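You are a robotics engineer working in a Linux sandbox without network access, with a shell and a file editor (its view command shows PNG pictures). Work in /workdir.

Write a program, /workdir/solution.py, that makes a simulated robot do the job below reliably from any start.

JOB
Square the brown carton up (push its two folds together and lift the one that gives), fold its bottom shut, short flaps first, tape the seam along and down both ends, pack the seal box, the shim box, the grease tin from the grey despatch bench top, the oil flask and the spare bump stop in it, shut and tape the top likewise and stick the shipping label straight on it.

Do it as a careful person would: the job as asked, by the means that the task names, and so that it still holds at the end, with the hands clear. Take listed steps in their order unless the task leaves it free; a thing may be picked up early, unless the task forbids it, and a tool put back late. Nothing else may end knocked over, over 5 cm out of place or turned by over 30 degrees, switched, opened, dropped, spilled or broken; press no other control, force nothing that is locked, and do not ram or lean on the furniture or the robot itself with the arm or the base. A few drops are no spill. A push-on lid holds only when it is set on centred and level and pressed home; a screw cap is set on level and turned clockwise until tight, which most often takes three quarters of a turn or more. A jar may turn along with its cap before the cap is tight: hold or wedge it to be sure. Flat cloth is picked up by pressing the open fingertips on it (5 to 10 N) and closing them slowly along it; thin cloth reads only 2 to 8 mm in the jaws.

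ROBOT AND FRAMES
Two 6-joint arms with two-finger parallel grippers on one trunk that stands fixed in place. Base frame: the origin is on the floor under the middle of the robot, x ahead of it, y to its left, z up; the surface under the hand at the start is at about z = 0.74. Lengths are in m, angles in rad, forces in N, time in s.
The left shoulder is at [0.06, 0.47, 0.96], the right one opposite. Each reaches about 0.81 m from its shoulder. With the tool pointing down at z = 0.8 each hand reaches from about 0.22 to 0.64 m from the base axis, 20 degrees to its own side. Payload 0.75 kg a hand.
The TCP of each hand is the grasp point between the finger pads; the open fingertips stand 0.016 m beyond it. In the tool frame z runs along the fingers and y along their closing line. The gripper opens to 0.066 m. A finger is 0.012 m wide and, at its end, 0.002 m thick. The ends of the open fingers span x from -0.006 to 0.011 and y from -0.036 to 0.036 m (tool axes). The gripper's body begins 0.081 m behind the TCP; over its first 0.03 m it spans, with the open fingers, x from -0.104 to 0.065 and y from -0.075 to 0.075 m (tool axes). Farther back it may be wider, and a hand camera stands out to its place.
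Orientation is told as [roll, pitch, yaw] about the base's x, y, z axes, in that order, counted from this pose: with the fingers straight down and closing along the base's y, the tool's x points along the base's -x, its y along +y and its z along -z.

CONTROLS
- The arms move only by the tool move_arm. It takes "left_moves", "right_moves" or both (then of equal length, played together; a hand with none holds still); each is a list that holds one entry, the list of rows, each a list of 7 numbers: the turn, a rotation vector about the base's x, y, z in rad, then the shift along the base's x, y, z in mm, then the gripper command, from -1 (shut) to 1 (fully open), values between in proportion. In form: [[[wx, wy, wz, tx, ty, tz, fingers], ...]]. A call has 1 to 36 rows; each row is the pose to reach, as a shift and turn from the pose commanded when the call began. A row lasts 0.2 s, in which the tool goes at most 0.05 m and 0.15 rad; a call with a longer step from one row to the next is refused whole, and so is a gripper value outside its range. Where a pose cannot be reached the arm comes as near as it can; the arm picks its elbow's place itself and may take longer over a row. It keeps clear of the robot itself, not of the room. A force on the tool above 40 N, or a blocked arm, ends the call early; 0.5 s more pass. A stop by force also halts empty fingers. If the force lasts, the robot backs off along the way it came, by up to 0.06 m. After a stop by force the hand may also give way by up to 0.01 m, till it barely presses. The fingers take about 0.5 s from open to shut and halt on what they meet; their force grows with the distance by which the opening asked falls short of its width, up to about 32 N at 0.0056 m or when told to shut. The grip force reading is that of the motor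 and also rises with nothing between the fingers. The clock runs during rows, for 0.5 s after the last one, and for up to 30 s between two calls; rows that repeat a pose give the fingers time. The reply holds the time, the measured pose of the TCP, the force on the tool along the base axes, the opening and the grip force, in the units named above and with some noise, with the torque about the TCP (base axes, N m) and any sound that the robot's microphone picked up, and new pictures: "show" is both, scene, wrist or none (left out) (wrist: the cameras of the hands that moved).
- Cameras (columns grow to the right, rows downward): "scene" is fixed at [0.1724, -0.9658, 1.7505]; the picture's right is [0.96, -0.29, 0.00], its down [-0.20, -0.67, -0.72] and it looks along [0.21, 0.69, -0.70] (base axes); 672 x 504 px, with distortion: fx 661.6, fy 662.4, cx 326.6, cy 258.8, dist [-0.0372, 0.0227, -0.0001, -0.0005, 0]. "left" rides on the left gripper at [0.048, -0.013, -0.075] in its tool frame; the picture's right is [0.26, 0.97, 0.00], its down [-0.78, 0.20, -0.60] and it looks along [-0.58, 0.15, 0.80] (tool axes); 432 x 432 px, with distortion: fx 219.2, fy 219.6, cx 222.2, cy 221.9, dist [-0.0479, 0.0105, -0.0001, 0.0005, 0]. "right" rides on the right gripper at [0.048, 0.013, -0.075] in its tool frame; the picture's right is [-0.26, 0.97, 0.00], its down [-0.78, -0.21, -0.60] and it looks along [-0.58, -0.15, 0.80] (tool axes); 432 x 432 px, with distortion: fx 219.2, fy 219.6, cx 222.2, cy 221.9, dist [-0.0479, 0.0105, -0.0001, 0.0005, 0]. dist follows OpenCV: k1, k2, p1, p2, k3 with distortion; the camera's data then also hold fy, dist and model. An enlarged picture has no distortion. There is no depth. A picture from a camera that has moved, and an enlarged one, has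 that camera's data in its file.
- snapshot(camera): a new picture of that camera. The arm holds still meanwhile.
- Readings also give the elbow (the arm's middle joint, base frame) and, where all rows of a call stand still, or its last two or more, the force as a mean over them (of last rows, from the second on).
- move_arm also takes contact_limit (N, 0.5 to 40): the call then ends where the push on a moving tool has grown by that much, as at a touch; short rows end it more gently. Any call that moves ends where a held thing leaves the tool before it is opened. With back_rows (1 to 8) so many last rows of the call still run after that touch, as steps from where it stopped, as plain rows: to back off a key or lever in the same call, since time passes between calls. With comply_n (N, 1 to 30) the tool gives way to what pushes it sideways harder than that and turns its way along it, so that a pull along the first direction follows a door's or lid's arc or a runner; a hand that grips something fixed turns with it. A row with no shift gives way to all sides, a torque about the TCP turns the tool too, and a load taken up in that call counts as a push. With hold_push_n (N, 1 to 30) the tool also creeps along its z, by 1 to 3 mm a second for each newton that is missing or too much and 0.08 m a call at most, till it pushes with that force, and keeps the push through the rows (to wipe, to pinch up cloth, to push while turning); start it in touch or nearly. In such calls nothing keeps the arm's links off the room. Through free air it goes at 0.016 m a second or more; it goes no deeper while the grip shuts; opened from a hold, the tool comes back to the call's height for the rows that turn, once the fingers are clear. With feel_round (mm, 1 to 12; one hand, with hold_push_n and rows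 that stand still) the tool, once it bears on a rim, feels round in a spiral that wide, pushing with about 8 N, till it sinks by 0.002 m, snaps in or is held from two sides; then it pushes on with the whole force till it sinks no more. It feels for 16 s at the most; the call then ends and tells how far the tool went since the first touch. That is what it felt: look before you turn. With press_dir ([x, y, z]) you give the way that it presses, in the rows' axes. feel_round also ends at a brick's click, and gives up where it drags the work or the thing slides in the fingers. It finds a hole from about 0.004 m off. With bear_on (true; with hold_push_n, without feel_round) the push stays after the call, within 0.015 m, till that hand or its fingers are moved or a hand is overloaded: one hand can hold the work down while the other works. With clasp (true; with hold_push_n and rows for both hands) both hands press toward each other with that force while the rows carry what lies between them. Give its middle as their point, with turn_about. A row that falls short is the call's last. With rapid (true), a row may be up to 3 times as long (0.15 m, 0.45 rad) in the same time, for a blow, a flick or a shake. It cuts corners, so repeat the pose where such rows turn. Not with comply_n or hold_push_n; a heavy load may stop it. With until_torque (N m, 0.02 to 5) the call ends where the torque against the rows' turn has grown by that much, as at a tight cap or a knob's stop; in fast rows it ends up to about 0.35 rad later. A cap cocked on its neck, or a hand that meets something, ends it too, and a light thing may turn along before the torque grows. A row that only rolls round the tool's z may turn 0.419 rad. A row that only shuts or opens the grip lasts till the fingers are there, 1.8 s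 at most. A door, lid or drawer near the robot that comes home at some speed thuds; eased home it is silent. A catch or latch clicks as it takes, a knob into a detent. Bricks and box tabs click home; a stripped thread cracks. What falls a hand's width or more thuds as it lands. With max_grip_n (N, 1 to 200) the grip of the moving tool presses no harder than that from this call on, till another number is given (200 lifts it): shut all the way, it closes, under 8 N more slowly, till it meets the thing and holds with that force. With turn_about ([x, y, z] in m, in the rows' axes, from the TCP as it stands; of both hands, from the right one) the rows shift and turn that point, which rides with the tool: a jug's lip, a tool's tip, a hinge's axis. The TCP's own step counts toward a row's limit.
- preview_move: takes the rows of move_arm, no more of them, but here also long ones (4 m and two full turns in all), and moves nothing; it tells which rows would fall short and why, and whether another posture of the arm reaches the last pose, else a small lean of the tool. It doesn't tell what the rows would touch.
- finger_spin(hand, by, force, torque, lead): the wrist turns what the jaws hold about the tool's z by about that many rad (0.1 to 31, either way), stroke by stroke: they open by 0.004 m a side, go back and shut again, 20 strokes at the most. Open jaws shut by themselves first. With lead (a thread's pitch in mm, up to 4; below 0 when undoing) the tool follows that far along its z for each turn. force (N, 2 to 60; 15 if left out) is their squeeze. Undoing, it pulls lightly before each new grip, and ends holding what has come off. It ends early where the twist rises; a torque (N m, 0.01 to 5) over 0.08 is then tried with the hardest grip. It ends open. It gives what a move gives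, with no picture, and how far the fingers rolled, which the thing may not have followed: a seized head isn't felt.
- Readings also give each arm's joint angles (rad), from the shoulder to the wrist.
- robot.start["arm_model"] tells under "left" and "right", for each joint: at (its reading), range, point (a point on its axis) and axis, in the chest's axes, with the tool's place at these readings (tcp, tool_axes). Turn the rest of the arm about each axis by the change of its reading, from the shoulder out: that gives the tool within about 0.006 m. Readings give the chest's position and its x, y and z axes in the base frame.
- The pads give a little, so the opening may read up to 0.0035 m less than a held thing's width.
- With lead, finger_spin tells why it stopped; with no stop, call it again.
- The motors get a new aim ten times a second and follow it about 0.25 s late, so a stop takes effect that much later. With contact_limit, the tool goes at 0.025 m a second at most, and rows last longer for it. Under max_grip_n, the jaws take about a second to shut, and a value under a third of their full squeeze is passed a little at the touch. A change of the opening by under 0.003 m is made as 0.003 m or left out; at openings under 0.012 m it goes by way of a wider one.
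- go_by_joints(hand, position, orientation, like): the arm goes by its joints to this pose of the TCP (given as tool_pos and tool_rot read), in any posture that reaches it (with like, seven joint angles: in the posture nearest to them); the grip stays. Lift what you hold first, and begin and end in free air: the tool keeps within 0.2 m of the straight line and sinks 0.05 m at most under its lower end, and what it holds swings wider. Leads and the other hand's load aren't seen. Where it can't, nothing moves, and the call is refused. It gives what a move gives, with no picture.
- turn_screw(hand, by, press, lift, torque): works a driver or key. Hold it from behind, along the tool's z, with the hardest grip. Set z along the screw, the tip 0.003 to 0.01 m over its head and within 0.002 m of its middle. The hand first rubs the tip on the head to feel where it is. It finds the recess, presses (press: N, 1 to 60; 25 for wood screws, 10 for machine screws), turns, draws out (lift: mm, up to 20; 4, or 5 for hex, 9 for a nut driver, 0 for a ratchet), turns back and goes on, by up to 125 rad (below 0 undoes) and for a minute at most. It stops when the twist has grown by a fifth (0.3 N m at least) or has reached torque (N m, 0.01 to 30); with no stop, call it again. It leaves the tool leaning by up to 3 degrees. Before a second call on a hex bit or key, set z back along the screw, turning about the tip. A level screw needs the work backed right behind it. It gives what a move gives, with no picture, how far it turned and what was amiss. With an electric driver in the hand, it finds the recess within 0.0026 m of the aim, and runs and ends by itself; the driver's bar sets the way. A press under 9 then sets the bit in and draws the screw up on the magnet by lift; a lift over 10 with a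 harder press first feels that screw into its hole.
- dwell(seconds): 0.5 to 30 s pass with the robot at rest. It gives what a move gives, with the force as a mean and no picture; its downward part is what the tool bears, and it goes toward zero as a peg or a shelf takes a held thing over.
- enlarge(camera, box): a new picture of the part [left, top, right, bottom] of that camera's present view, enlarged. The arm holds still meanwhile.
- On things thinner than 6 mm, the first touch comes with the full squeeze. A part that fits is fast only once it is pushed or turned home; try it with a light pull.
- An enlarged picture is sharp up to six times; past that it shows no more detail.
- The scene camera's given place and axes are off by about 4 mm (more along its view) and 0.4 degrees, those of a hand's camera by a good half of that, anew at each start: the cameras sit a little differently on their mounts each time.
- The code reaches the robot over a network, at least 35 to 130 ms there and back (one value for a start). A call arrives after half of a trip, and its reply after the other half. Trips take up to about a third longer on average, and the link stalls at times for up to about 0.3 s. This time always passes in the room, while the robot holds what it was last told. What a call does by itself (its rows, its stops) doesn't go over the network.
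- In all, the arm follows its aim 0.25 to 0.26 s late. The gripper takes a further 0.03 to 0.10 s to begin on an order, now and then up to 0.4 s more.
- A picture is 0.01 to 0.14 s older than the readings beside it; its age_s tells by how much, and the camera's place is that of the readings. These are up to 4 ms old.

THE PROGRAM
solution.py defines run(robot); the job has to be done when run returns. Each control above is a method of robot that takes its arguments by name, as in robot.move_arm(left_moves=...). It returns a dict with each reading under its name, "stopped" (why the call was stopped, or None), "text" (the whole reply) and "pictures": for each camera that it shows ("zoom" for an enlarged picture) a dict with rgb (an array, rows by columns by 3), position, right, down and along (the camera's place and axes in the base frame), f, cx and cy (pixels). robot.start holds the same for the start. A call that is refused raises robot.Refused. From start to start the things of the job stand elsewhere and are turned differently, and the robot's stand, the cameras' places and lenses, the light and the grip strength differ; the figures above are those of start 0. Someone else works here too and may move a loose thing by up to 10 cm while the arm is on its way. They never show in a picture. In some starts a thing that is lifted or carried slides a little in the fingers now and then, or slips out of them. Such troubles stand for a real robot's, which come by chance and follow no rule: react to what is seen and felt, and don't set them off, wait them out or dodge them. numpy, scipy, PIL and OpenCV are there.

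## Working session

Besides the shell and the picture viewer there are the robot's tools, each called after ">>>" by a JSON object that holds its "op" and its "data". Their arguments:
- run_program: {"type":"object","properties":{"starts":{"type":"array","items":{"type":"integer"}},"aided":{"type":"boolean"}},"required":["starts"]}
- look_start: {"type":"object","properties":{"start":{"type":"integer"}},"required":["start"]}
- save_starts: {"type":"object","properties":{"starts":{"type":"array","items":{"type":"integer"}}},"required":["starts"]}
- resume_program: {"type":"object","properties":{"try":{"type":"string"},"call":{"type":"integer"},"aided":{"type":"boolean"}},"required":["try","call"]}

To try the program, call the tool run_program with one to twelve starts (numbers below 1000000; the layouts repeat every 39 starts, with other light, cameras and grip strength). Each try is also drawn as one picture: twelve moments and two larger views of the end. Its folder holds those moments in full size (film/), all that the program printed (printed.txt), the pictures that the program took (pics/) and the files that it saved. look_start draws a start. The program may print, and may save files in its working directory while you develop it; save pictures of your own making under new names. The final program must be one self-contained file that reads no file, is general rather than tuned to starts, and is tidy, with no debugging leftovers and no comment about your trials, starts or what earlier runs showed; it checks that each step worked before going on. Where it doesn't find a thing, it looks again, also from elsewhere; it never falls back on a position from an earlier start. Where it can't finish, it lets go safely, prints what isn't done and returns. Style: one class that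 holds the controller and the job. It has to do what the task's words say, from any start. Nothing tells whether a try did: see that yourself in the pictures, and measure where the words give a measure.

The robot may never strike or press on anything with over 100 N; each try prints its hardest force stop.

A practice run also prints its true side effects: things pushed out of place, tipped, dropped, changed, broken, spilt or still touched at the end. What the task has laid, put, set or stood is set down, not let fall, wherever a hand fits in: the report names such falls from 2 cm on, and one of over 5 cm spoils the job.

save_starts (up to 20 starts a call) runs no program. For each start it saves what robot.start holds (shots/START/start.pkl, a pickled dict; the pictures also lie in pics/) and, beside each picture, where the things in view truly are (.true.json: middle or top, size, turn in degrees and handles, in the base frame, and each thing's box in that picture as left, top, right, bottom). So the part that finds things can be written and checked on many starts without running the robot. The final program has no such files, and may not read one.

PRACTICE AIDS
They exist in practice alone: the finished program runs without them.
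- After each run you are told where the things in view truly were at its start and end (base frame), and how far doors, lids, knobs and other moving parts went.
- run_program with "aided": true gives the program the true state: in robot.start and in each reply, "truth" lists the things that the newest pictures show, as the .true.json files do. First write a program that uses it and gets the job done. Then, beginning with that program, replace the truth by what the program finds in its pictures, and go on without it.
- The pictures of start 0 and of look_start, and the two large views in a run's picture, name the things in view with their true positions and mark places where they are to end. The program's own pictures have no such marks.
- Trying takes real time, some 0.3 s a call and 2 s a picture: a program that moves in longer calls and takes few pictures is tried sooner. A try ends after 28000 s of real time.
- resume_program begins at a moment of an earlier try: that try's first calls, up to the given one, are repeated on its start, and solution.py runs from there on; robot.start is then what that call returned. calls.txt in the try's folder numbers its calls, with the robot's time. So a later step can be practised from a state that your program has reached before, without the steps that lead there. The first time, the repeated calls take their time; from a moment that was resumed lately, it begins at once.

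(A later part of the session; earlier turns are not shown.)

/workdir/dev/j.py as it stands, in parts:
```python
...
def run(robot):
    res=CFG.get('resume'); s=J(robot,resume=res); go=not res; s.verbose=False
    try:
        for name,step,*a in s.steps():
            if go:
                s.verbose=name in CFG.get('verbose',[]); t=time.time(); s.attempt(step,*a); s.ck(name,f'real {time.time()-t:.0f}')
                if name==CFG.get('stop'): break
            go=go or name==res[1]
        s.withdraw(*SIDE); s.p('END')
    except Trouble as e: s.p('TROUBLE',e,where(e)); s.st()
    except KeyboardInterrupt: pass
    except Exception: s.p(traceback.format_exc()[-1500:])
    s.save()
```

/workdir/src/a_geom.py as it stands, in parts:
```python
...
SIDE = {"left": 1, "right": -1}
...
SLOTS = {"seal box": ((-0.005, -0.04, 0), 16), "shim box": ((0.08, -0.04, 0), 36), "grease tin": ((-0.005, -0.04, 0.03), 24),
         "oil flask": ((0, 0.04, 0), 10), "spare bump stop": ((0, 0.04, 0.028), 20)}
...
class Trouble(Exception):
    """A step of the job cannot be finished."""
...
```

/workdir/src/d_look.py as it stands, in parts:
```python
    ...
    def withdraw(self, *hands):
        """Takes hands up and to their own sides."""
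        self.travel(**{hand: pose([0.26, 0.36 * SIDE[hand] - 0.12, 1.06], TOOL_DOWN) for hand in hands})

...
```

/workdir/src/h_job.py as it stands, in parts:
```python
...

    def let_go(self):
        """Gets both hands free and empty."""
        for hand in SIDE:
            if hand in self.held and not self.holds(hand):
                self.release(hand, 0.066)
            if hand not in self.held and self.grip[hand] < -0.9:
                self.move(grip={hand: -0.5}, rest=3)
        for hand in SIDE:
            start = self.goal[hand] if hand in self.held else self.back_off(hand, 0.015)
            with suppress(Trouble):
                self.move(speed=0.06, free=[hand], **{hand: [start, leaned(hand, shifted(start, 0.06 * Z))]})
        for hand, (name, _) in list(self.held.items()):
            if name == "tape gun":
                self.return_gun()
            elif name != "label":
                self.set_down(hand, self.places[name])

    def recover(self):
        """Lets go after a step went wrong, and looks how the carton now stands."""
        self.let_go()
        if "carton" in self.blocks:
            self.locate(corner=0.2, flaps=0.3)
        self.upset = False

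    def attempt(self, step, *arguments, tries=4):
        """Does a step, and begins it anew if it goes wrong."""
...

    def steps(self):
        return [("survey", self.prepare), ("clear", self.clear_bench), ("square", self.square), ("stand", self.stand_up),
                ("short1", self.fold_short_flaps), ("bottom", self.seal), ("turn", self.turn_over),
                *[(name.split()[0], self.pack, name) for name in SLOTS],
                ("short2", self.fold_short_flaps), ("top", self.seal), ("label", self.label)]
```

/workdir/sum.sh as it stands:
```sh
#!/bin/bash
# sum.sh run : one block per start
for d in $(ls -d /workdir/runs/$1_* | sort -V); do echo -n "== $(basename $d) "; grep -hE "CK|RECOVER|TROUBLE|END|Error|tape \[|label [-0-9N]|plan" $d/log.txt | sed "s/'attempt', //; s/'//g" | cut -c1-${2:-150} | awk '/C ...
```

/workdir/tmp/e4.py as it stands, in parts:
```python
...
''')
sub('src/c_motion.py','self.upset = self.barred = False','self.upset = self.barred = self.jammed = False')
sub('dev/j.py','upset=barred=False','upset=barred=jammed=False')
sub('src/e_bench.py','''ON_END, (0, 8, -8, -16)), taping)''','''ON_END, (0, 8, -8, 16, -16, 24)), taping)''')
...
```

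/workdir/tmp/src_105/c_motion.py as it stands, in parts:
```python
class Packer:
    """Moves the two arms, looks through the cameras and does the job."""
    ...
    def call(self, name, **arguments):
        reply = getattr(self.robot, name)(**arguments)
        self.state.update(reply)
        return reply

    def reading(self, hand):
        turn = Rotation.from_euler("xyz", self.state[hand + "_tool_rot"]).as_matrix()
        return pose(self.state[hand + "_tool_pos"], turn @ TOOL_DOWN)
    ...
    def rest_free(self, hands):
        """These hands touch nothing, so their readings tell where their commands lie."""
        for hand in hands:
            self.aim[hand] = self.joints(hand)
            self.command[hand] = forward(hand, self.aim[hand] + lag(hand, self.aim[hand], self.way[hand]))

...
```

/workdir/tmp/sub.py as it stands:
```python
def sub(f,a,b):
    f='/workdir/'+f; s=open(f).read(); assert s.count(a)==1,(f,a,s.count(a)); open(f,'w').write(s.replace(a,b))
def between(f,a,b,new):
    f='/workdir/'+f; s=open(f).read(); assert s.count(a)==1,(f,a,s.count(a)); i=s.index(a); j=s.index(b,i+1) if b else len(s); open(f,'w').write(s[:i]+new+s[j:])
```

```bash
cd /workdir; python3 - <<'E'
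import sys; sys.path.insert(0,'tmp')
from sub import *
sub('src/h_job.py','''    def let_go(self):
        """Gets both hands free and empty."""''','''    def let_go(self, keep=None):
        """Gets both hands free, and empty but for the thing to keep."""''')
sub('src/h_job.py','elif name != "label":','elif name != keep:')
sub('src/h_job.py','''        self.let_go()
        if "carton"''','''        self.let_go(keep="label")
        if "carton"''')
between('src/h_job.py','    def steps(self):',None,'''    def steps(self):
        return [("find the things", self.prepare), ("make room on the bench", self.clear_bench), ("square the carton up", self.square),
                ("stand it up", self.stand_up), ("fold the bottom's short flaps", self.fold_short_flaps),
                ("shut and tape the bottom", self.seal), ("turn the carton over", self.turn_over),
                *[(f"pack the {name}", self.pack, name) for name in SLOTS],
                ("fold the top's short flaps", self.fold_short_flaps), ("shut and tape the top", self.seal), ("stick the label on", self.label)]

    def work(self):
        """Does the steps in turn, tells what could not be done and takes the hands away."""
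        left_to_do = self.steps()
        try:
            while left_to_do:
                self.attempt(*left_to_do[0][1:])
                del left_to_do[0]
            print("The carton is packed, taped and labelled.")
        except Trouble:
            print("Not done:", "; ".join(step[0] for step in left_to_do))
            with suppress(Trouble):
                self.let_go()
        for hand in [*SIDE, *SIDE]:
            with suppress(Trouble):
                self.withdraw(hand)
''')
sub('src/c_motion.py','''        reply = getattr(self.robot, name)(**arguments)
''','''        try:
            reply = getattr(self.robot, name)(**arguments)
        except self.robot.Refused as refusal:
            self.rest_free(SIDE)
            raise Trouble(f"a call was refused ({refusal})") from refusal
''')
sub('dev/j.py',"for name,step,*a in s.steps():","for name,(_,step,*a) in zip('survey clear square stand short1 bottom turn seal shim grease oil spare short2 top label'.split(),s.steps()):")
E
cat > src/z_run.py <<'E'


def run(robot):
    Packer(robot).work()
E
cat > build.sh <<'E'
#!/bin/bash
cd /workdir
{ cat <<'H'
"""Squares up a flat carton, tapes its bottom, packs five things in it, tapes its top and labels it."""

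H
cat src/a_geom.py src/a_poses.py src/b_vision.py src/c_motion.py src/d_look.py src/e_bench.py src/f_carton.py src/g_tape.py src/h_job.py src/z_run.py; } > final.py
python3 -m py_compile final.py && wc -l final.py
E
chmod +x build.sh; ./build.sh; python3 -m pyflakes final.py 2>&1 | head; cat dev/dry.py | head -40 | cut -c1-200
./cfg.sh '{"fatal":6,"rolls":2}'
```

```text
2069 final.py
python3.13: No module named pyflakes
"""dry run: python3 dry.py eN [run ck | start]  - kinematics only"""
import sys,glob,importlib; sys.dont_write_bytecode=True
from base import *
import lab
class Fake:
    class Refused(Exception): pass
    def __init__(s,r,truth=()):
        s.start=r; s.r={k:v for k,v in r.items() if k!='pictures'}; s.truth=list(truth); s.pic=pickle.load(open(f'/workdir/shots/{sys.argv[2] if len(sys.argv)==3 else 21}/start.pkl','rb'))['pictures']
        s.q={h:np.delete(r[h+'_joint angles'],2) for h in SIDE}; s.cmd={h:fk(h,s.q[h]) for h in SIDE}
    def out(s,**k):
        for h in SIDE:
            T=fk(h,s.q[h]); s.r[h+'_tool_pos']=T[:3,3]; s.r[h+'_tool_rot']=to_rpy(T); s.r[h+'_joint angles']=np.insert(s.q[h],2,0)
        return dict(s.r,stopped=None,text='taken',truth=s.truth,**k)
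    def move_arm(s,**k):
        for h in SIDE:
            if h+'_moves' in k:
                rows=np.array(k[h+'_moves'][0]); assert len(rows)<=36; T0=s.cmd[h]; P=T0
                for r in rows:
                    T=pose(T0[:3,3]+r[3:6]/1e3,rot(r[:3])@T0[:3,:3]); q,m=lab.joints_for(h,T,s.q[h])
                    if m<0 or np.abs(q-s.q[h]).max()>.7: print('DRY',h,'margin',round(m,2),q,T[:3,3])
                    if np.linalg.norm((T-P)[:3,3])>.05 or np.linalg.norm(rvec(T[:3,:3]@P[:3,:3].T))>.15: print('DRY step too long')
                    s.q[h]=q; P=T
                s.cmd[h]=T; s.r['time_s']=round(s.r['time_s']+(len(rows)*.2+.6)/sum(x.endswith('moves') for x in k),1)
        return s.out()
    def dwell(s,seconds): return s.out()
    def snapshot(s,camera): return s.out(pictures={camera:s.pic[camera]})
    def enlarge(s,camera,box): return s.out(pictures={'zoom':s.pic[camera]})
if __name__=='__main__':
    os.chdir('/workdir/tmp')
    if len(sys.argv)>3:
        d=pickle.load(open(glob.glob(f'/workdir/runs/{sys.argv[2]}*/ck_{sys.argv[3]}.pkl')[0],'rb')); f=Fake(d['state'],d['truth'].values()); f.cmd=dict(d['command'])
    else: f=Fake(pickle.load(open(f'/workdir/shots/{sys.argv[2]}/start.pkl','rb')),json.load(open(f'/workdir/shots/{sys.argv[2]}/pics/000_scene.true.json'))['things'])
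    try: importlib.import_module(sys.argv[1]).run(f); print("dry ok",f.r["time_s"])
    except lab.Trouble as e:
        import traceback; print("Trouble",e,[(x.name,x.lineno) for x in traceback.extract_tb(e.__traceback__)[1:-2]])
```

>>> {"op": "run_program", "data": {"starts": [0,15,16,17,18,19,20,21], "aided": true}}

```text
start 0: the program ran to its end; ended at 1288 s after 758 calls; force stops 0; side effects: none; picture: runs/107_start0/film.png
truly, at the start (base frame, m): brown carton middle [0.384, -0.157, 0.742], turned -57.0 degrees; seal box middle [0.587, 0.26, 0.756], turned -176.0 degrees; brown carton inside top [0.346, -0.181, 0.828], turned -57.0 degrees; shim box middle [0.296, 0.164, 0.751], turned -44.0 degrees; grease tin middle [0.374, 0.075, 0.753], turned -70.0 degrees; oil flask middle [0.383, 0.272, 0.755], turned -150.0 degrees; spare bump stop middle [0.506, 0.104, 0.76], turned -136.0 degrees; shipping label middle [0.638, 0.106, 0.815], turned -61.0 degrees; brown carton left wall middle [0.365, -0.128, 0.749], turned to 2.0 degrees (shut 90.0, open 0.0); brown carton left bottom flap middle [0.289, -0.176, 0.749], turned to 0.0 degrees (shut 90.0, open 0.0); brown carton front bottom flap middle [0.305, -0.208, 0.742], turned to 0.0 degrees (shut 90.0, open 0.0); brown carton left top flap middle [0.44, -0.079, 0.749], turned to 0.0 degrees (shut 90.0, open 0.0); brown carton front top flap middle [0.463, -0.107, 0.742], turned to 0.0 degrees (shut 90.0, open 0.0); brown carton back wall middle [0.475, -0.3, 0.752], turned to 178.0 degrees (shut 90.0, open 0.0); brown carton back bottom flap middle [0.396, -0.351, 0.752], turned to 0.0 degrees (shut 90.0, open 0.0); brown carton back top flap middle [0.554, -0.25, 0.752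], turned to 0.0 degrees (shut 90.0, open 0.0)
truly, at the end (base frame, m): brown carton middle [0.385, -0.014, 0.792], turned -36.0 degrees; shipping label middle [0.354, -0.053, 0.845], turned -126.0 degrees; brown carton left top flap middle [0.273, -0.039, 0.839], turned to 90.0 degrees (shut 90.0, open 0.0); brown carton left wall middle [0.238, -0.015, 0.792], turned to 88.1 degrees (shut 90.0, open 0.0); brown carton front top flap middle [0.36, -0.049, 0.843], turned to 90.3 degrees (shut 90.0, open 0.0); brown carton back wall middle [0.288, -0.158, 0.792], turned to 91.9 degrees (shut 90.0, open 0.0); brown carton back top flap middle [0.313, -0.123, 0.843], turned to 90.2 degrees (shut 90.0, open 0.0); brown carton right top flap middle [0.399, -0.134, 0.839], turned to 90.0 degrees (shut 90.0, open 0.0); red tape gun middle [0.56, -0.534, 0.769], turned 8.0 degrees
truly, parts that move: brown carton left wall turns from 90 (shut) to 0 (open) degrees: 2 at the start, 2 to 135 on the way, 88.1 at the end; brown carton left bottom flap turns from 90 (shut) to 0 (open) degrees: 0 at the start, 0 to 147.1 on the way, 89.7 at the end; brown carton front bottom flap turns from 90 (shut) to 0 (open) degrees: 0 at the start, 0 to 90.3 on the way, 90 at the end; brown carton left top flap turns from 90 (shut) to 0 (open) degrees: 0 at the start, 0 to 146.4 on the way, 90 at the end; brown carton front top flap turns from 90 (shut) to 0 (open) degrees: 0 at the start, -21.5 to 90.3 on the way, 90.3 at the end; brown carton back wall turns from 90 (shut) to 0 (open) degrees: 178 at the start, 45 to 178 on the way, 91.9 at the end; brown carton back bottom flap turns from 90 (shut) to 0 (open) degrees: 0 at the start, 0 to 90.4 on the way, 90.1 at the end; brown carton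 back top flap turns from 90 (shut) to 0 (open) degrees: 0 at the start, -18.9 to 90.3 on the way, 90.2 at the end

start 15: the program ran to its end; ended at 566 s after 327 calls; force stops 2, the hardest at 40 N; side effects: none; picture: runs/107_start15/film.png
truly, at the start (base frame, m): brown carton middle [0.358, -0.016, 0.742], turned -106.0 degrees; seal box middle [0.238, 0.206, 0.756], turned -68.0 degrees; brown carton inside top [0.315, -0.004, 0.828], turned -106.0 degrees; shim box middle [0.34, 0.285, 0.751], turned 41.0 degrees; grease tin middle [0.322, 0.177, 0.753], turned -102.0 degrees; oil flask middle [0.507, 0.387, 0.755], turned 125.0 degrees; spare bump stop middle [0.48, 0.127, 0.76], turned 177.0 degrees; shipping label middle [0.562, 0.248, 0.815], turned -102.0 degrees; brown carton front bottom flap middle [0.268, 0.009, 0.742], turned to 0.0 degrees (shut 90.0, open 0.0); brown carton left bottom flap middle [0.281, 0.042, 0.749], turned to 0.0 degrees (shut 90.0, open 0.0); label feeder middle [0.587, 0.243, 0.777], turned -102.0 degrees; brown carton left wall middle [0.368, 0.018, 0.749], turned to 2.0 degrees (shut 90.0, open 0.0); brown carton back bottom flap middle [0.222, -0.154, 0.752], turned to 0.0 degrees (shut 90.0, open 0.0); brown carton back wall middle [0.312, -0.179, 0.752], turned to 178.0 degrees (shut 90.0, open 0.0); brown carton left top flap middle [0.454, -0.006, 0.749], turned to 0.0 degrees (shut 90.0, open 0.0); brown carton front top flap middle [0.448, -0.041, 0.742], turned to 0.0 degrees (shut 90.0, open 0.0)
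truly, at the end (base frame, m): brown carton middle [0.296, -0.152, 0.876], turned -34.0 degrees; seal box middle [0.238, 0.206, 0.756], turned -68.0 degrees; brown carton inside top [0.345, -0.081, 0.921], turned -34.0 degrees; shim box middle [0.305, 0.365, 0.751], turned 61.0 degrees; grease tin middle [0.405, 0.463, 0.753], turned -30.0 degrees; oil flask middle [0.507, 0.387, 0.755], turned 125.0 degrees; spare bump stop middle [0.403, 0.364, 0.76], turned -162.0 degrees; shipping label middle [0.562, 0.248, 0.815], turned -102.0 degrees; brown carton back bottom flap middle [0.38, -0.041, 0.953], turned to 53.4 degrees (shut 90.0, open 0.0); brown carton front bottom flap middle [0.316, -0.124, 0.953], turned to 53.4 degrees (shut 90.0, open 0.0); brown carton right bottom flap middle [0.414, -0.126, 0.919], turned to 96.1 degrees (shut 90.0, open 0.0); brown carton left bottom flap middle [0.282, -0.039, 0.924], turned to 89.4 degrees (shut 90.0, open 0.0); brown carton back wall middle [0.4, -0.013, 0.876], turned to 92.3 degrees (shut 90.0, open 0.0); brown carton left wall middle [0.248, -0.013, 0.876], turned to 87.7 degrees (shut 90.0, open 0.0); brown carton back top flap middle [0.399, -0.014, 0.783], turned to 1.3 degrees (shut 90.0, open 0.0); brown carton right top flap middle [0.448, -0.152, 0.787], turned to 0.1 degrees (shut 90.0, open 0.0)
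truly, parts that move: brown carton front bottom flap turns from 90 (shut) to 0 (open) degrees: 0 at the start, 0 to 90.3 on the way, 53.4 at the end; brown carton left bottom flap turns from 90 (shut) to 0 (open) degrees: 0 at the start, 0 to 146.5 on the way, 89.4 at the end; brown carton left wall turns from 90 (shut) to 0 (open) degrees: 2 at the start, 2 to 135 on the way, 87.7 at the end; brown carton back bottom flap turns from 90 (shut) to 0 (open) degrees: 0 at the start, 0 to 90.3 on the way, 53.4 at the end; brown carton back wall turns from 90 (shut) to 0 (open) degrees: 178 at the start, 45 to 178 on the way, 92.3 at the end; brown carton left top flap turns from 90 (shut) to 0 (open) degrees: 0 at the start, 0 to 0 on the way, 0 at the end; brown carton front top flap turns from 90 (shut) to 0 (open) degrees: 0 at the start, -0.5 to 1.2 on the way, 0.1 at the end; brown carton back top flap turns from 90 (shut) to 0 (open) degrees: 0 at the start, 0 to 1.4 on the way, 1.3 at the end

start 16: the program ran to its end; ended at 1415 s after 847 calls; force stops 0; side effects: none; picture: runs/107_start16/film.png
truly, at the start (base frame, m): brown carton middle [0.288, -0.232, 0.742], turned -72.0 degrees; seal box middle [0.352, 0.091, 0.756], turned -3.0 degrees; brown carton inside top [0.246, -0.246, 0.828], turned -72.0 degrees; shim box middle [0.313, -0.037, 0.751], turned -149.0 degrees; grease tin middle [0.611, -0.049, 0.753], turned -105.0 degrees; oil flask middle [0.247, 0.07, 0.755], turned -86.0 degrees; spare bump stop middle [0.441, 0.016, 0.76], turned -19.0 degrees; shipping label middle [0.556, 0.074, 0.815], turned -74.0 degrees; brown carton back wall middle [0.341, -0.393, 0.752], turned to 178.0 degrees (shut 90.0,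 open 0.0); brown carton back top flap middle [0.43, -0.364, 0.752], turned to 0.0 degrees (shut 90.0, open 0.0); label feeder middle [0.581, 0.081, 0.777], turned -74.0 degrees; brown carton left top flap middle [0.363, -0.17, 0.749], turned to 0.0 degrees (shut 90.0, open 0.0); brown carton back bottom flap middle [0.252, -0.422, 0.752], turned to 0.0 degrees (shut 90.0, open 0.0); brown carton left wall middle [0.277, -0.198, 0.749], turned to 2.0 degrees (shut 90.0, open 0.0); brown carton front top flap middle [0.377, -0.202, 0.742], turned to 0.0 degrees (shut 90.0, open 0.0); red tape gun middle [0.422, -0.688, 0.769], turned 23.0 degrees
truly, at the end (base frame, m): brown carton middle [0.393, -0.065, 0.792], turned -25.0 degrees; shipping label middle [0.37, -0.107, 0.845], turned -115.0 degrees; brown carton back wall middle [0.323, -0.224, 0.792], turned to 91.9 degrees (shut 90.0, open 0.0); brown carton back top flap middle [0.342, -0.185, 0.843], turned to 90.2 degrees (shut 90.0, open 0.0); red tape gun middle [0.429, -0.7, 0.769], turned 24.0 degrees; brown carton left top flap middle [0.288, -0.109, 0.839], turned to 90.0 degrees (shut 90.0, open 0.0); brown carton right top flap middle [0.428, -0.179, 0.839], turned to 90.0 degrees (shut 90.0, open 0.0); brown carton front top flap middle [0.374, -0.104, 0.843], turned to 90.3 degrees (shut 90.0, open 0.0); brown carton left wall middle [0.248, -0.092, 0.792], turned to 88.1 degrees (shut 90.0, open 0.0)
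truly, parts that move: brown carton back wall turns from 90 (shut) to 0 (open) degrees: 178 at the start, 45 to 178 on the way, 91.9 at the end; brown carton back top flap turns from 90 (shut) to 0 (open) degrees: 0 at the start, -17.6 to 90.3 on the way, 90.2 at the end; brown carton left top flap turns from 90 (shut) to 0 (open) degrees: 0 at the start, 0 to 145.7 on the way, 90 at the end; brown carton back bottom flap turns from 90 (shut) to 0 (open) degrees: 0 at the start, 0 to 90.3 on the way, 90.1 at the end; brown carton left wall turns from 90 (shut) to 0 (open) degrees: 2 at the start, 2 to 135 on the way, 88.1 at the end; brown carton front top flap turns from 90 (shut) to 0 (open) degrees: 0 at the start, -23.4 to 90.3 on the way, 90.3 at the end; brown carton left bottom flap turns from 90 (shut) to 0 (open) degrees: 0 at the start, 0 to 146.6 on the way, 89.7 at the end; brown carton right wall turns from 90 (shut) to 0 (open) degrees: 2 at the start, 2 to 135 on the way, 88.1 at the end

start 17: the program ran to its end; ended at 589 s after 347 calls; force stops 2, the hardest at 40 N; side effects: w carton back bottom is still touched; w carton front bottom is still touched; picture: runs/107_start17/film.png
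truly, at the start (base frame, m): brown carton middle [0.422, -0.196, 0.742], turned -73.0 degrees; seal box middle [0.316, 0.242, 0.756], turned 58.0 degrees; brown carton inside top [0.379, -0.209, 0.828], turned -73.0 degrees; shim box middle [0.359, 0.013, 0.751], turned -83.0 degrees; grease tin middle [0.376, 0.144, 0.753], turned 166.0 degrees; oil flask middle [0.45, 0.245, 0.755], turned 27.0 degrees; spare bump stop middle [0.452, 0.023, 0.76], turned -79.0 degrees; shipping label middle [0.538, 0.075, 0.815], turned -84.0 degrees; label feeder middle [0.564, 0.078, 0.777], turned -84.0 degrees; brown carton left bottom flap middle [0.326, -0.188, 0.749], turned to 0.0 degrees (shut 90.0, open 0.0); brown carton left wall middle [0.412, -0.162, 0.749], turned to 2.0 degrees (shut 90.0, open 0.0); brown carton front bottom flap middle [0.332, -0.223, 0.742], turned to 0.0 degrees (shut 90.0, open 0.0); brown carton left top flap middle [0.498, -0.137, 0.749], turned to 0.0 degrees (shut 90.0, open 0.0); brown carton front top flap middle [0.512, -0.169, 0.742], turned to 0.0 degrees (shut 90.0, open 0.0); brown carton back bottom flap middle [0.381, -0.386, 0.752], turned to 0.0 degrees (shut 90.0, open 0.0); brown carton back wall middle [0.471, -0.359, 0.752], turned to 178.0 degrees (shut 90.0, open 0.0)
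truly, at the end (base frame, m): brown carton middle [0.326, -0.169, 0.876], turned -26.0 degrees; seal box middle [0.561, 0.292, 0.756], turned 162.0 degrees; brown carton inside top [0.363, -0.091, 0.921], turned -26.0 degrees; shim box middle [0.512, 0.192, 0.751], turned -82.0 degrees; oil flask middle [0.45, 0.245, 0.755], turned 27.0 degrees; spare bump stop middle [0.428, 0.315, 0.76], turned -54.0 degrees; shipping label middle [0.538, 0.075, 0.815], turned -84.0 degrees; brown carton left bottom flap middle [0.295, -0.06, 0.923], turned to 90.3 degrees (shut 90.0, open 0.0); brown carton front bottom flap middle [0.345, -0.13, 0.927], turned to 90.3 degrees (shut 90.0, open 0.0); brown carton back bottom flap middle [0.388, -0.054, 0.927], turned to 90.3 degrees (shut 90.0, open 0.0); brown carton left wall middle [0.257, -0.04, 0.876], turned to 87.7 degrees (shut 90.0, open 0.0); brown carton right bottom flap middle [0.438, -0.125, 0.92], turned to 94.2 degrees (shut 90.0, open 0.0); brown carton back wall middle [0.407, -0.015, 0.876], turned to 92.2 degrees (shut 90.0, open 0.0); red tape gun middle [0.424, -0.585, 0.769], turned -15.0 degrees; brown carton right wall middle [0.476, -0.145, 0.876], turned to 87.7 degrees (shut 90.0, open 0.0); brown carton left top flap middle [0.257, -0.04, 0.787], turned to -0.0 degrees (shut 90.0, open 0.0)
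truly, parts that move: brown carton left bottom flap turns from 90 (shut) to 0 (open) degrees: 0 at the start, 0 to 147.3 on the way, 90.3 at the end; brown carton left wall turns from 90 (shut) to 0 (open) degrees: 2 at the start, 2 to 135 on the way, 87.7 at the end; brown carton front bottom flap turns from 90 (shut) to 0 (open) degrees: 0 at the start, 0 to 90.3 on the way, 90.3 at the end; brown carton left top flap turns from 90 (shut) to 0 (open) degrees: 0 at the start, 0 to 0 on the way, -0 at the end; brown carton front top flap turns from 90 (shut) to 0 (open) degrees: 0 at the start, -1 to 1.6 on the way, -0.9 at the end; brown carton back bottom flap turns from 90 (shut) to 0 (open) degrees: 0 at the start, 0 to 90.3 on the way, 90.3 at the end; brown carton back wall turns from 90 (shut) to 0 (open) degrees: 178 at the start, 45 to 178 on the way, 92.2 at the end; brown carton right bottom flap turns from 90 (shut) to 0 (open) degrees: -0 at the start, -0 to 155.3 on the way, 94.2 at the end

start 18: the program ran to its end; ended at 1267 s after 771 calls; force stops 0; side effects: none; picture: runs/107_start18/film.png
truly, at the start (base frame, m): brown carton middle [0.37, -0.165, 0.742], turned -90.0 degrees; seal box middle [0.381, -0.009, 0.756], turned 175.0 degrees; brown carton inside top [0.325, -0.165, 0.828], turned -90.0 degrees; shim box middle [0.235, 0.013, 0.751], turned -103.0 degrees; grease tin middle [0.449, 0.203, 0.753], turned -159.0 degrees; oil flask middle [0.34, 0.143, 0.755], turned -93.0 degrees; spare bump stop middle [0.528, -0.022, 0.76], turned -80.0 degrees; shipping label middle [0.525, 0.095, 0.815], turned -90.0 degrees; brown carton back top flap middle [0.464, -0.335, 0.752], turned to 0.0 degrees (shut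 90.0, open 0.0); brown carton front top flap middle [0.464, -0.165, 0.742], turned to 0.0 degrees (shut 90.0, open 0.0); brown carton back wall middle [0.37, -0.335, 0.752], turned to 178.0 degrees (shut 90.0, open 0.0); brown carton left top flap middle [0.46, -0.13, 0.749], turned to 0.0 degrees (shut 90.0, open 0.0); brown carton left wall middle [0.37, -0.13, 0.749], turned to 2.0 degrees (shut 90.0, open 0.0); brown carton right top flap middle [0.46, -0.37, 0.745], turned to -0.0 degrees (shut 90.0, open 0.0); brown carton right wall middle [0.37, -0.37, 0.745], turned to 2.0 degrees (shut 90.0, open 0.0); brown carton back bottom flap middle [0.276, -0.335, 0.752], turned to 0.0 degrees (shut 90.0, open 0.0)
truly, at the end (base frame, m): brown carton middle [0.387, -0.014, 0.792], turned -27.0 degrees; shipping label middle [0.365, -0.056, 0.845], turned -115.0 degrees; red tape gun middle [0.424, -0.6, 0.769], turned 5.0 degrees; brown carton left top flap middle [0.281, -0.056, 0.839], turned to 90.0 degrees (shut 90.0, open 0.0); brown carton front top flap middle [0.368, -0.052, 0.843], turned to 90.3 degrees (shut 90.0, open 0.0); brown carton left wall middle [0.242, -0.037, 0.792], turned to 88.1 degrees (shut 90.0, open 0.0); brown carton back wall middle [0.314, -0.171, 0.792], turned to 91.9 degrees (shut 90.0, open 0.0); brown carton back top flap middle [0.333, -0.133, 0.843], turned to 90.2 degrees (shut 90.0, open 0.0); label feeder middle [0.551, 0.095, 0.777], turned -90.0 degrees; brown carton right top flap middle [0.42, -0.129, 0.839], turned to 90.0 degrees (shut 90.0, open 0.0)
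truly, parts that move: brown carton back top flap turns from 90 (shut) to 0 (open) degrees: 0 at the start, -19.1 to 90.3 on the way, 90.2 at the end; brown carton front top flap turns from 90 (shut) to 0 (open) degrees: 0 at the start, -20.7 to 90.3 on the way, 90.3 at the end; brown carton back wall turns from 90 (shut) to 0 (open) degrees: 178 at the start, 45 to 178 on the way, 91.9 at the end; brown carton left top flap turns from 90 (shut) to 0 (open) degrees: 0 at the start, 0 to 145.8 on the way, 90 at the end; brown carton left wall turns from 90 (shut) to 0 (open) degrees: 2 at the start, 2 to 135 on the way, 88.1 at the end; brown carton right top flap turns from 90 (shut) to 0 (open) degrees: -0 at the start, -0 to 143.6 on the way, 90 at the end; brown carton right wall turns from 90 (shut) to 0 (open) degrees: 2 at the start, 2 to 135 on the way, 88.1 at the end; brown carton back bottom flap turns from 90 (shut) to 0 (open) degrees: 0 at the start, 0 to 90.3 on the way, 90.1 at the end

start 19: the program ran to its end; ended at 1358 s after 799 calls; force stops 0; side effects: none; picture: runs/107_start19/film.png
truly, at the start (base frame, m): brown carton middle [0.42, -0.104, 0.742], turned -68.0 degrees; seal box middle [0.361, 0.291, 0.756], turned 171.0 degrees; brown carton inside top [0.379, -0.121, 0.828], turned -68.0 degrees; shim box middle [0.357, 0.138, 0.751], turned 8.0 degrees; grease tin middle [0.242, 0.093, 0.753], turned -25.0 degrees; oil flask middle [0.496, 0.192, 0.755], turned 61.0 degrees; spare bump stop middle [0.583, 0.022, 0.76], turned -135.0 degrees; shipping label middle [0.607, 0.144, 0.815], turned -100.0 degrees; brown carton left bottom flap middle [0.324, -0.106, 0.749], turned to 0.0 degrees (shut 90.0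, open 0.0); brown carton front bottom flap middle [0.333, -0.14, 0.742], turned to 0.0 degrees (shut 90.0, open 0.0); brown carton left wall middle [0.407, -0.072, 0.749], turned to 2.0 degrees (shut 90.0, open 0.0); brown carton left top flap middle [0.49, -0.038, 0.749], turned to 0.0 degrees (shut 90.0, open 0.0); label feeder middle [0.633, 0.139, 0.777], turned -100.0 degrees; brown carton front top flap middle [0.507, -0.069, 0.742], turned to 0.0 degrees (shut 90.0, open 0.0); brown carton back bottom flap middle [0.398, -0.297, 0.752], turned to 0.0 degrees (shut 90.0, open 0.0); brown carton back wall middle [0.485, -0.262, 0.752], turned to 178.0 degrees (shut 90.0, open 0.0)
truly, at the end (base frame, m): brown carton middle [0.42, -0.035, 0.792], turned -36.0 degrees; shipping label middle [0.388, -0.073, 0.845], turned -127.0 degrees; brown carton left top flap middle [0.308, -0.059, 0.839], turned to 90.0 degrees (shut 90.0, open 0.0); red tape gun middle [0.472, -0.53, 0.769], turned 13.0 degrees; brown carton left wall middle [0.272, -0.034, 0.792], turned to 88.3 degrees (shut 90.0, open 0.0); brown carton front top flap middle [0.394, -0.07, 0.843], turned to 90.3 degrees (shut 90.0, open 0.0); brown carton back wall middle [0.321, -0.178, 0.792], turned to 91.7 degrees (shut 90.0, open 0.0); brown carton back top flap middle [0.347, -0.143, 0.843], turned to 90.2 degrees (shut 90.0, open 0.0); brown carton right top flap middle [0.433, -0.154, 0.839], turned to 90.0 degrees (shut 90.0, open 0.0)
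truly, parts that move: brown carton left bottom flap turns from 90 (shut) to 0 (open) degrees: 0 at the start, 0 to 146.6 on the way, 89.7 at the end; brown carton front bottom flap turns from 90 (shut) to 0 (open) degrees: 0 at the start, 0 to 90.3 on the way, 90 at the end; brown carton left wall turns from 90 (shut) to 0 (open) degrees: 2 at the start, 2 to 135 on the way, 88.3 at the end; brown carton left top flap turns from 90 (shut) to 0 (open) degrees: 0 at the start, 0 to 145.8 on the way, 90 at the end; brown carton front top flap turns from 90 (shut) to 0 (open) degrees: 0 at the start, -24.3 to 90.3 on the way, 90.3 at the end; brown carton back bottom flap turns from 90 (shut) to 0 (open) degrees: 0 at the start, 0 to 90.4 on the way, 90 at the end; brown carton back wall turns from 90 (shut) to 0 (open) degrees: 178 at the start, 45 to 178 on the way, 91.7 at the end; brown carton right bottom flap turns from 90 (shut) to 0 (open) degrees: -0 at the start, -0.1 to 155.6 on the way, 89.8 at the end

start 20: the program ran to its end; ended at 1283 s after 745 calls; force stops 0; side effects: none; picture: runs/107_start20/film.png
truly, at the start (base frame, m): brown carton middle [0.377, -0.222, 0.742], turned -64.0 degrees; seal box middle [0.338, 0.088, 0.756], turned 18.0 degrees; brown carton inside top [0.337, -0.241, 0.828], turned -64.0 degrees; shim box middle [0.452, 0.0, 0.751], turned -49.0 degrees; grease tin middle [0.331, -0.032, 0.753], turned 94.0 degrees; oil flask middle [0.483, 0.173, 0.755], turned -77.0 degrees; spare bump stop middle [0.553, -0.145, 0.76], turned 10.0 degrees; shipping label middle [0.603, 0.06, 0.815], turned -99.0 degrees; brown carton back wall middle [0.45, -0.376, 0.752], turned to 178.0 degrees (shut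 90.0, open 0.0); brown carton back bottom flap middle [0.365, -0.416, 0.752], turned to 0.0 degrees (shut 90.0, open 0.0); brown carton front bottom flap middle [0.292, -0.263, 0.742], turned to 0.0 degrees (shut 90.0, open 0.0); brown carton left wall middle [0.362, -0.191, 0.749], turned to 2.0 degrees (shut 90.0, open 0.0); brown carton left bottom flap middle [0.28, -0.229, 0.749], turned to 0.0 degrees (shut 90.0, open 0.0); brown carton right wall middle [0.465, -0.407, 0.745], turned to 2.0 degrees (shut 90.0, open 0.0); brown carton right bottom flap middle [0.384, -0.446, 0.745], turned to -0.0 degrees (shut 90.0, open 0.0); brown carton back top flap middle [0.535, -0.335, 0.752], turned to 0.0 degrees (shut 90.0, open 0.0)
truly, at the end (base frame, m): brown carton middle [0.39, -0.01, 0.792], turned -29.0 degrees; shipping label middle [0.365, -0.051, 0.845], turned -119.0 degrees; brown carton left top flap middle [0.282, -0.049, 0.839], turned to 90.0 degrees (shut 90.0, open 0.0); brown carton front top flap middle [0.369, -0.048, 0.843], turned to 90.3 degrees (shut 90.0, open 0.0); brown carton left wall middle [0.244, -0.03, 0.792], turned to 88.0 degrees (shut 90.0, open 0.0); brown carton back wall middle [0.311, -0.166, 0.792], turned to 92.0 degrees (shut 90.0, open 0.0); brown carton back top flap middle [0.332, -0.128, 0.843], turned to 90.2 degrees (shut 90.0, open 0.0); brown carton right top flap middle [0.419, -0.127, 0.839], turned to 90.0 degrees (shut 90.0, open 0.0)
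truly, parts that move: brown carton back wall turns from 90 (shut) to 0 (open) degrees: 178 at the start, 45 to 178 on the way, 92 at the end; brown carton back bottom flap turns from 90 (shut) to 0 (open) degrees: 0 at the start, 0 to 90.4 on the way, 90 at the end; brown carton front bottom flap turns from 90 (shut) to 0 (open) degrees: 0 at the start, -0.4 to 90.3 on the way, 90 at the end; brown carton left wall turns from 90 (shut) to 0 (open) degrees: 2 at the start, 2 to 135 on the way, 88 at the end; brown carton left bottom flap turns from 90 (shut) to 0 (open) degrees: 0 at the start, 0 to 147.3 on the way, 89.7 at the end; brown carton right wall turns from 90 (shut) to 0 (open) degrees: 2 at the start, 2 to 135 on the way, 88 at the end; brown carton right bottom flap turns from 90 (shut) to 0 (open) degrees: -0 at the start, -0 to 154.2 on the way, 89.7 at the end; brown carton back top flap turns from 90 (shut) to 0 (open) degrees: 0 at the start, -19 to 90.3 on the way, 90.2 at the end

start 21: the program ran to its end; ended at 572 s after 336 calls; force stops 3, the hardest at 40 N; side effects: none; picture: runs/107_start21/film.png
truly, at the start (base frame, m): brown carton middle [0.37, -0.065, 0.742], turned -90.0 degrees; seal box middle [0.255, 0.235, 0.756], turned -87.0 degrees; brown carton inside top [0.325, -0.065, 0.828], turned -90.0 degrees; shim box middle [0.565, 0.08, 0.751], turned 93.0 degrees; grease tin middle [0.33, 0.135, 0.753], turned -80.0 degrees; oil flask middle [0.34, 0.243, 0.755], turned -93.0 degrees; spare bump stop middle [0.433, 0.264, 0.76], turned -16.0 degrees; shipping label middle [0.525, 0.195, 0.815], turned -90.0 degrees; brown carton left wall middle [0.37, -0.03, 0.749], turned to 2.0 degrees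 (shut 90.0, open 0.0); brown carton left bottom flap middle [0.28, -0.03, 0.749], turned to 0.0 degrees (shut 90.0, open 0.0); brown carton front bottom flap middle [0.276, -0.065, 0.742], turned to 0.0 degrees (shut 90.0, open 0.0); brown carton left top flap middle [0.46, -0.03, 0.749], turned to 0.0 degrees (shut 90.0, open 0.0); brown carton front top flap middle [0.464, -0.065, 0.742], turned to 0.0 degrees (shut 90.0, open 0.0); brown carton back wall middle [0.37, -0.235, 0.752], turned to 178.0 degrees (shut 90.0, open 0.0); brown carton back bottom flap middle [0.276, -0.235, 0.752], turned to 0.0 degrees (shut 90.0, open 0.0); brown carton back top flap middle [0.464, -0.235, 0.752], turned to 0.0 degrees (shut 90.0, open 0.0)
truly, at the end (base frame, m): brown carton middle [0.291, -0.151, 0.876], turned -36.0 degrees; seal box middle [0.255, 0.235, 0.756], turned -87.0 degrees; brown carton inside top [0.342, -0.08, 0.921], turned -36.0 degrees; shim box middle [0.498, 0.34, 0.751], turned 126.0 degrees; grease tin middle [0.3, 0.343, 0.753], turned -32.0 degrees; oil flask middle [0.401, 0.385, 0.755], turned 27.0 degrees; spare bump stop middle [0.433, 0.264, 0.76], turned -16.0 degrees; shipping label middle [0.525, 0.195, 0.815], turned -90.0 degrees; brown carton back bottom flap middle [0.378, -0.042, 0.953], turned to 53.4 degrees (shut 90.0, open 0.0); brown carton front bottom flap middle [0.311, -0.123, 0.953], turned to 53.4 degrees (shut 90.0, open 0.0); brown carton right bottom flap middle [0.409, -0.127, 0.92], turned to 94.2 degrees (shut 90.0, open 0.0); brown carton left bottom flap middle [0.28, -0.038, 0.924], turned to 89.3 degrees (shut 90.0, open 0.0); brown carton back wall middle [0.398, -0.014, 0.876], turned to 92.3 degrees (shut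 90.0, open 0.0); brown carton right wall middle [0.443, -0.153, 0.876], turned to 87.7 degrees (shut 90.0, open 0.0); brown carton left wall middle [0.246, -0.011, 0.876], turned to 87.7 degrees (shut 90.0, open 0.0); brown carton back top flap middle [0.397, -0.014, 0.783], turned to 0.8 degrees (shut 90.0, open 0.0)
truly, parts that move: brown carton left wall turns from 90 (shut) to 0 (open) degrees: 2 at the start, 2 to 135 on the way, 87.7 at the end; brown carton left bottom flap turns from 90 (shut) to 0 (open) degrees: 0 at the start, 0 to 147.2 on the way, 89.3 at the end; brown carton front bottom flap turns from 90 (shut) to 0 (open) degrees: 0 at the start, 0 to 90.3 on the way, 53.4 at the end; brown carton left top flap turns from 90 (shut) to 0 (open) degrees: 0 at the start, -0.1 to 0 on the way, -0.1 at the end; brown carton front top flap turns from 90 (shut) to 0 (open) degrees: 0 at the start, -0.2 to 1.1 on the way, 0 at the end; brown carton back wall turns from 90 (shut) to 0 (open) degrees: 178 at the start, 45 to 178 on the way, 92.3 at the end; brown carton back bottom flap turns from 90 (shut) to 0 (open) degrees: 0 at the start, 0 to 90.3 on the way, 53.4 at the end; brown carton back top flap turns from 90 (shut) to 0 (open) degrees: 0 at the start, 0 to 0.9 on the way, 0.8 at the end
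```

```bash
cd /workdir; sed -i 's/|label \[-0-9N\]|plan"/|\\] label [-0-9N]|plan"/' sum.sh; ./sum.sh 107 170
```

```text
== 107_start0 [64 109] plan (0.36,0.04,-90) (0.36,-0.10,-38) (0.37,-0.03,-83) edges 0.24 0.40 fit [0, 0, 0]
survey:65 clear:146 square:208 stand:225 short1:240 
[358 618] tape [1. 1. 1.]
bottom:359 turn:391 seal:418 shim:446 grease:476 oil:503 spare:531 short2:558 
[677 1147] tape [1. 1. 1.]
top:678 
[684 1155] label None ([0.638, 0.106, 0.815], -61.0, 0)
[756 1284] label 0.0 ([0.354, -0.053, 0.845], -126.0, 0)
label:757 
[758 1288] END
== 107_start15 [64 111] plan (0.36,0.10,-90) (0.37,-0.10,-38) (0.35,-0.05,-83) edges 0.21 0.50 fit [12, 0, 0]
survey:65 
[81 141] RECOVER row 5 (left hand): the held thing left the tool [park, take_item, move, play]
clear:153 square:202 stand:219 short1:234 
[267 468] RECOVER the right hand has no free way to [ 0.4  -0.46  0.83] [seal, take_gun, pick, travel]
[289 501] RECOVER the right hand has no free way to [ 0.4  -0.46  0.83] [seal, take_gun, pick, travel]
[312 541] RECOVER row 10 (left hand): the force on the tool passed its limit at 40 N  (hand on the other arm) [shift, spread_long_flaps, travel, move, play]
[327 566] RECOVER row 10 (left hand): the force on the tool passed its limit at 40 N  (hand on the other arm) [shift, spread_long_flaps, travel, move, play]
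[327 566] TROUBLE a move was stopped (stopped in row 10 (left hand): the force on the tool passed its limit at 40 N (the readings are from after the stop) (hand on the ot
== 107_start16 [62 94] plan (0.34,0.04,-90) (0.37,-0.10,-38) (0.35,-0.05,-83) edges 0.20 0.31 fit [1, 0, 0]
survey:63 clear:192 square:276 stand:293 short1:308 
[407 693] tape [1. 1. 1.]
bottom:408 turn:439 seal:467 shim:495 grease:531 oil:560 spare:588 short2:615 
[712 1188] tape [1. 1. 1.]
top:713 
[719 1196] label None ([0.556, 0.074, 0.815], -74.0, 0)
[845 1410] label 3.1805546814635168e-15 ([0.37, -0.107, 0.845], -115.0, 0)
label:846 
[847 1414] END
== 107_start17 [63 98] plan (0.34,0.02,-82) (0.37,-0.10,-30) (0.36,-0.03,-83) edges 0.23 0.36 fit [12, 0, 0]
survey:64 clear:150 square:229 stand:247 short1:262 
[292 495] RECOVER the right arm cannot reach [ 0.35 -0.58  0.81] [seal, take_gun, pick, move, solve]
[303 518] RECOVER row 10 (left hand): the force on the tool passed its limit at 40 N  (hand on the other arm) [shift, spread_long_flaps, travel, move, play]
[318 544] RECOVER row 10 (left hand): the force on the tool passed its limit at 40 N  (hand on the other arm) [shift, spread_long_flaps, travel, move, play]
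[347 589] RECOVER the right arm cannot reach [ 0.35 -0.58  0.81] [seal, take_gun, pick, move, solve]
[347 589] TROUBLE the right arm cannot reach [ 0.35 -0.58  0.81] [seal, take_gun, pick, move, solve]
== 107_start18 [63 103] plan (0.36,-0.06,-90) (0.37,-0.10,-38) (0.35,-0.05,-83) edges 0.19 0.35 fit [12, 0, 0]
survey:64 clear:172 square:225 stand:242 short1:257 
[357 610] tape [1. 1. 1.]
bottom:358 turn:401 seal:429 shim:456 grease:486 oil:513 spare:542 short2:568 
[670 1110] tape [1. 1. 1.]
top:671 
[677 1117] label None ([0.525, 0.095, 0.815], -90.0, 0)
[769 1263] label 1.9999999999999996 ([0.365, -0.056, 0.845], -115.0, 0)
label:770 
[771 1267] END
== 107_start19 [62 99] plan (0.36,0.06,-90) (0.37,-0.10,-38) (0.36,-0.03,-83) edges 0.23 0.40 fit [0, 0, 0]
survey:63 clear:150 square:200 stand:217 short1:232 
[329 575] tape [1.   0.05 0.  ]
[329 575] RECOVER the tape does not cover the seam and both ends [seal]
[344 595] tape [1.   0.05 0.  ]
[430 739] tape [1. 1. 1.]
bottom:431 turn:463 seal:491 shim:519 grease:547 oil:576 spare:603 short2:630 
[726 1238] tape [1. 1. 1.]
top:727 
[733 1246] label None ([0.607, 0.144, 0.815], -100.0, 0)
[797 1354] label -2.0000000000000027 ([0.388, -0.073, 0.845], -127.0, 0)
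label:798 
[799 1358] END
== 107_start20 [63 97] plan (0.36,0.04,-90) (0.37,-0.10,-30) (0.36,-0.03,-83) edges 0.23 0.30 fit [0, 0, 0]
survey:64 clear:176 square:244 stand:261 short1:276 
[371 652] tape [1. 1. 1.]
bottom:372 turn:404 seal:433 shim:462 grease:490 oil:518 spare:546 short2:573 
[667 1155] tape [1. 1. 1.]
top:668 
[674 1162] label None ([0.603, 0.06, 0.815], -99.0, 0)
[743 1279] label 0.0 ([0.365, -0.051, 0.845], -119.0, 0)
label:744 
[745 1283] END
== 107_start21 [63 102] plan (0.36,0.04,-90) (0.37,-0.10,-38) (0.35,-0.05,-83) edges 0.19 0.45 fit [12, 0, 0]
survey:64 
[128 200] RECOVER the shim box was not gripped properly [park, take_item]
clear:159 square:225 stand:243 short1:258 
[295 498] RECOVER a finger came down on the tape gun [seal, take_gun, pick]
[306 520] RECOVER row 10 (left hand): the force on the tool passed its limit at 40 N  (hand on the other arm) [shift, spread_long_flaps, travel, move, play]
[321 546] RECOVER row 10 (left hand): the force on the tool passed its limit at 40 N  (hand on the other arm) [shift, spread_long_flaps, travel, move, play]
[336 572] RECOVER row 10 (left hand): the force on the tool passed its limit at 40 N  (hand on the other arm) [shift, spread_long_flaps, travel, move, play]
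[336 572] TROUBLE a move was stopped (stopped in row 10 (left hand): the force on the tool passed its limit at 40 N (the readings are from after the stop) (hand on the ot
```

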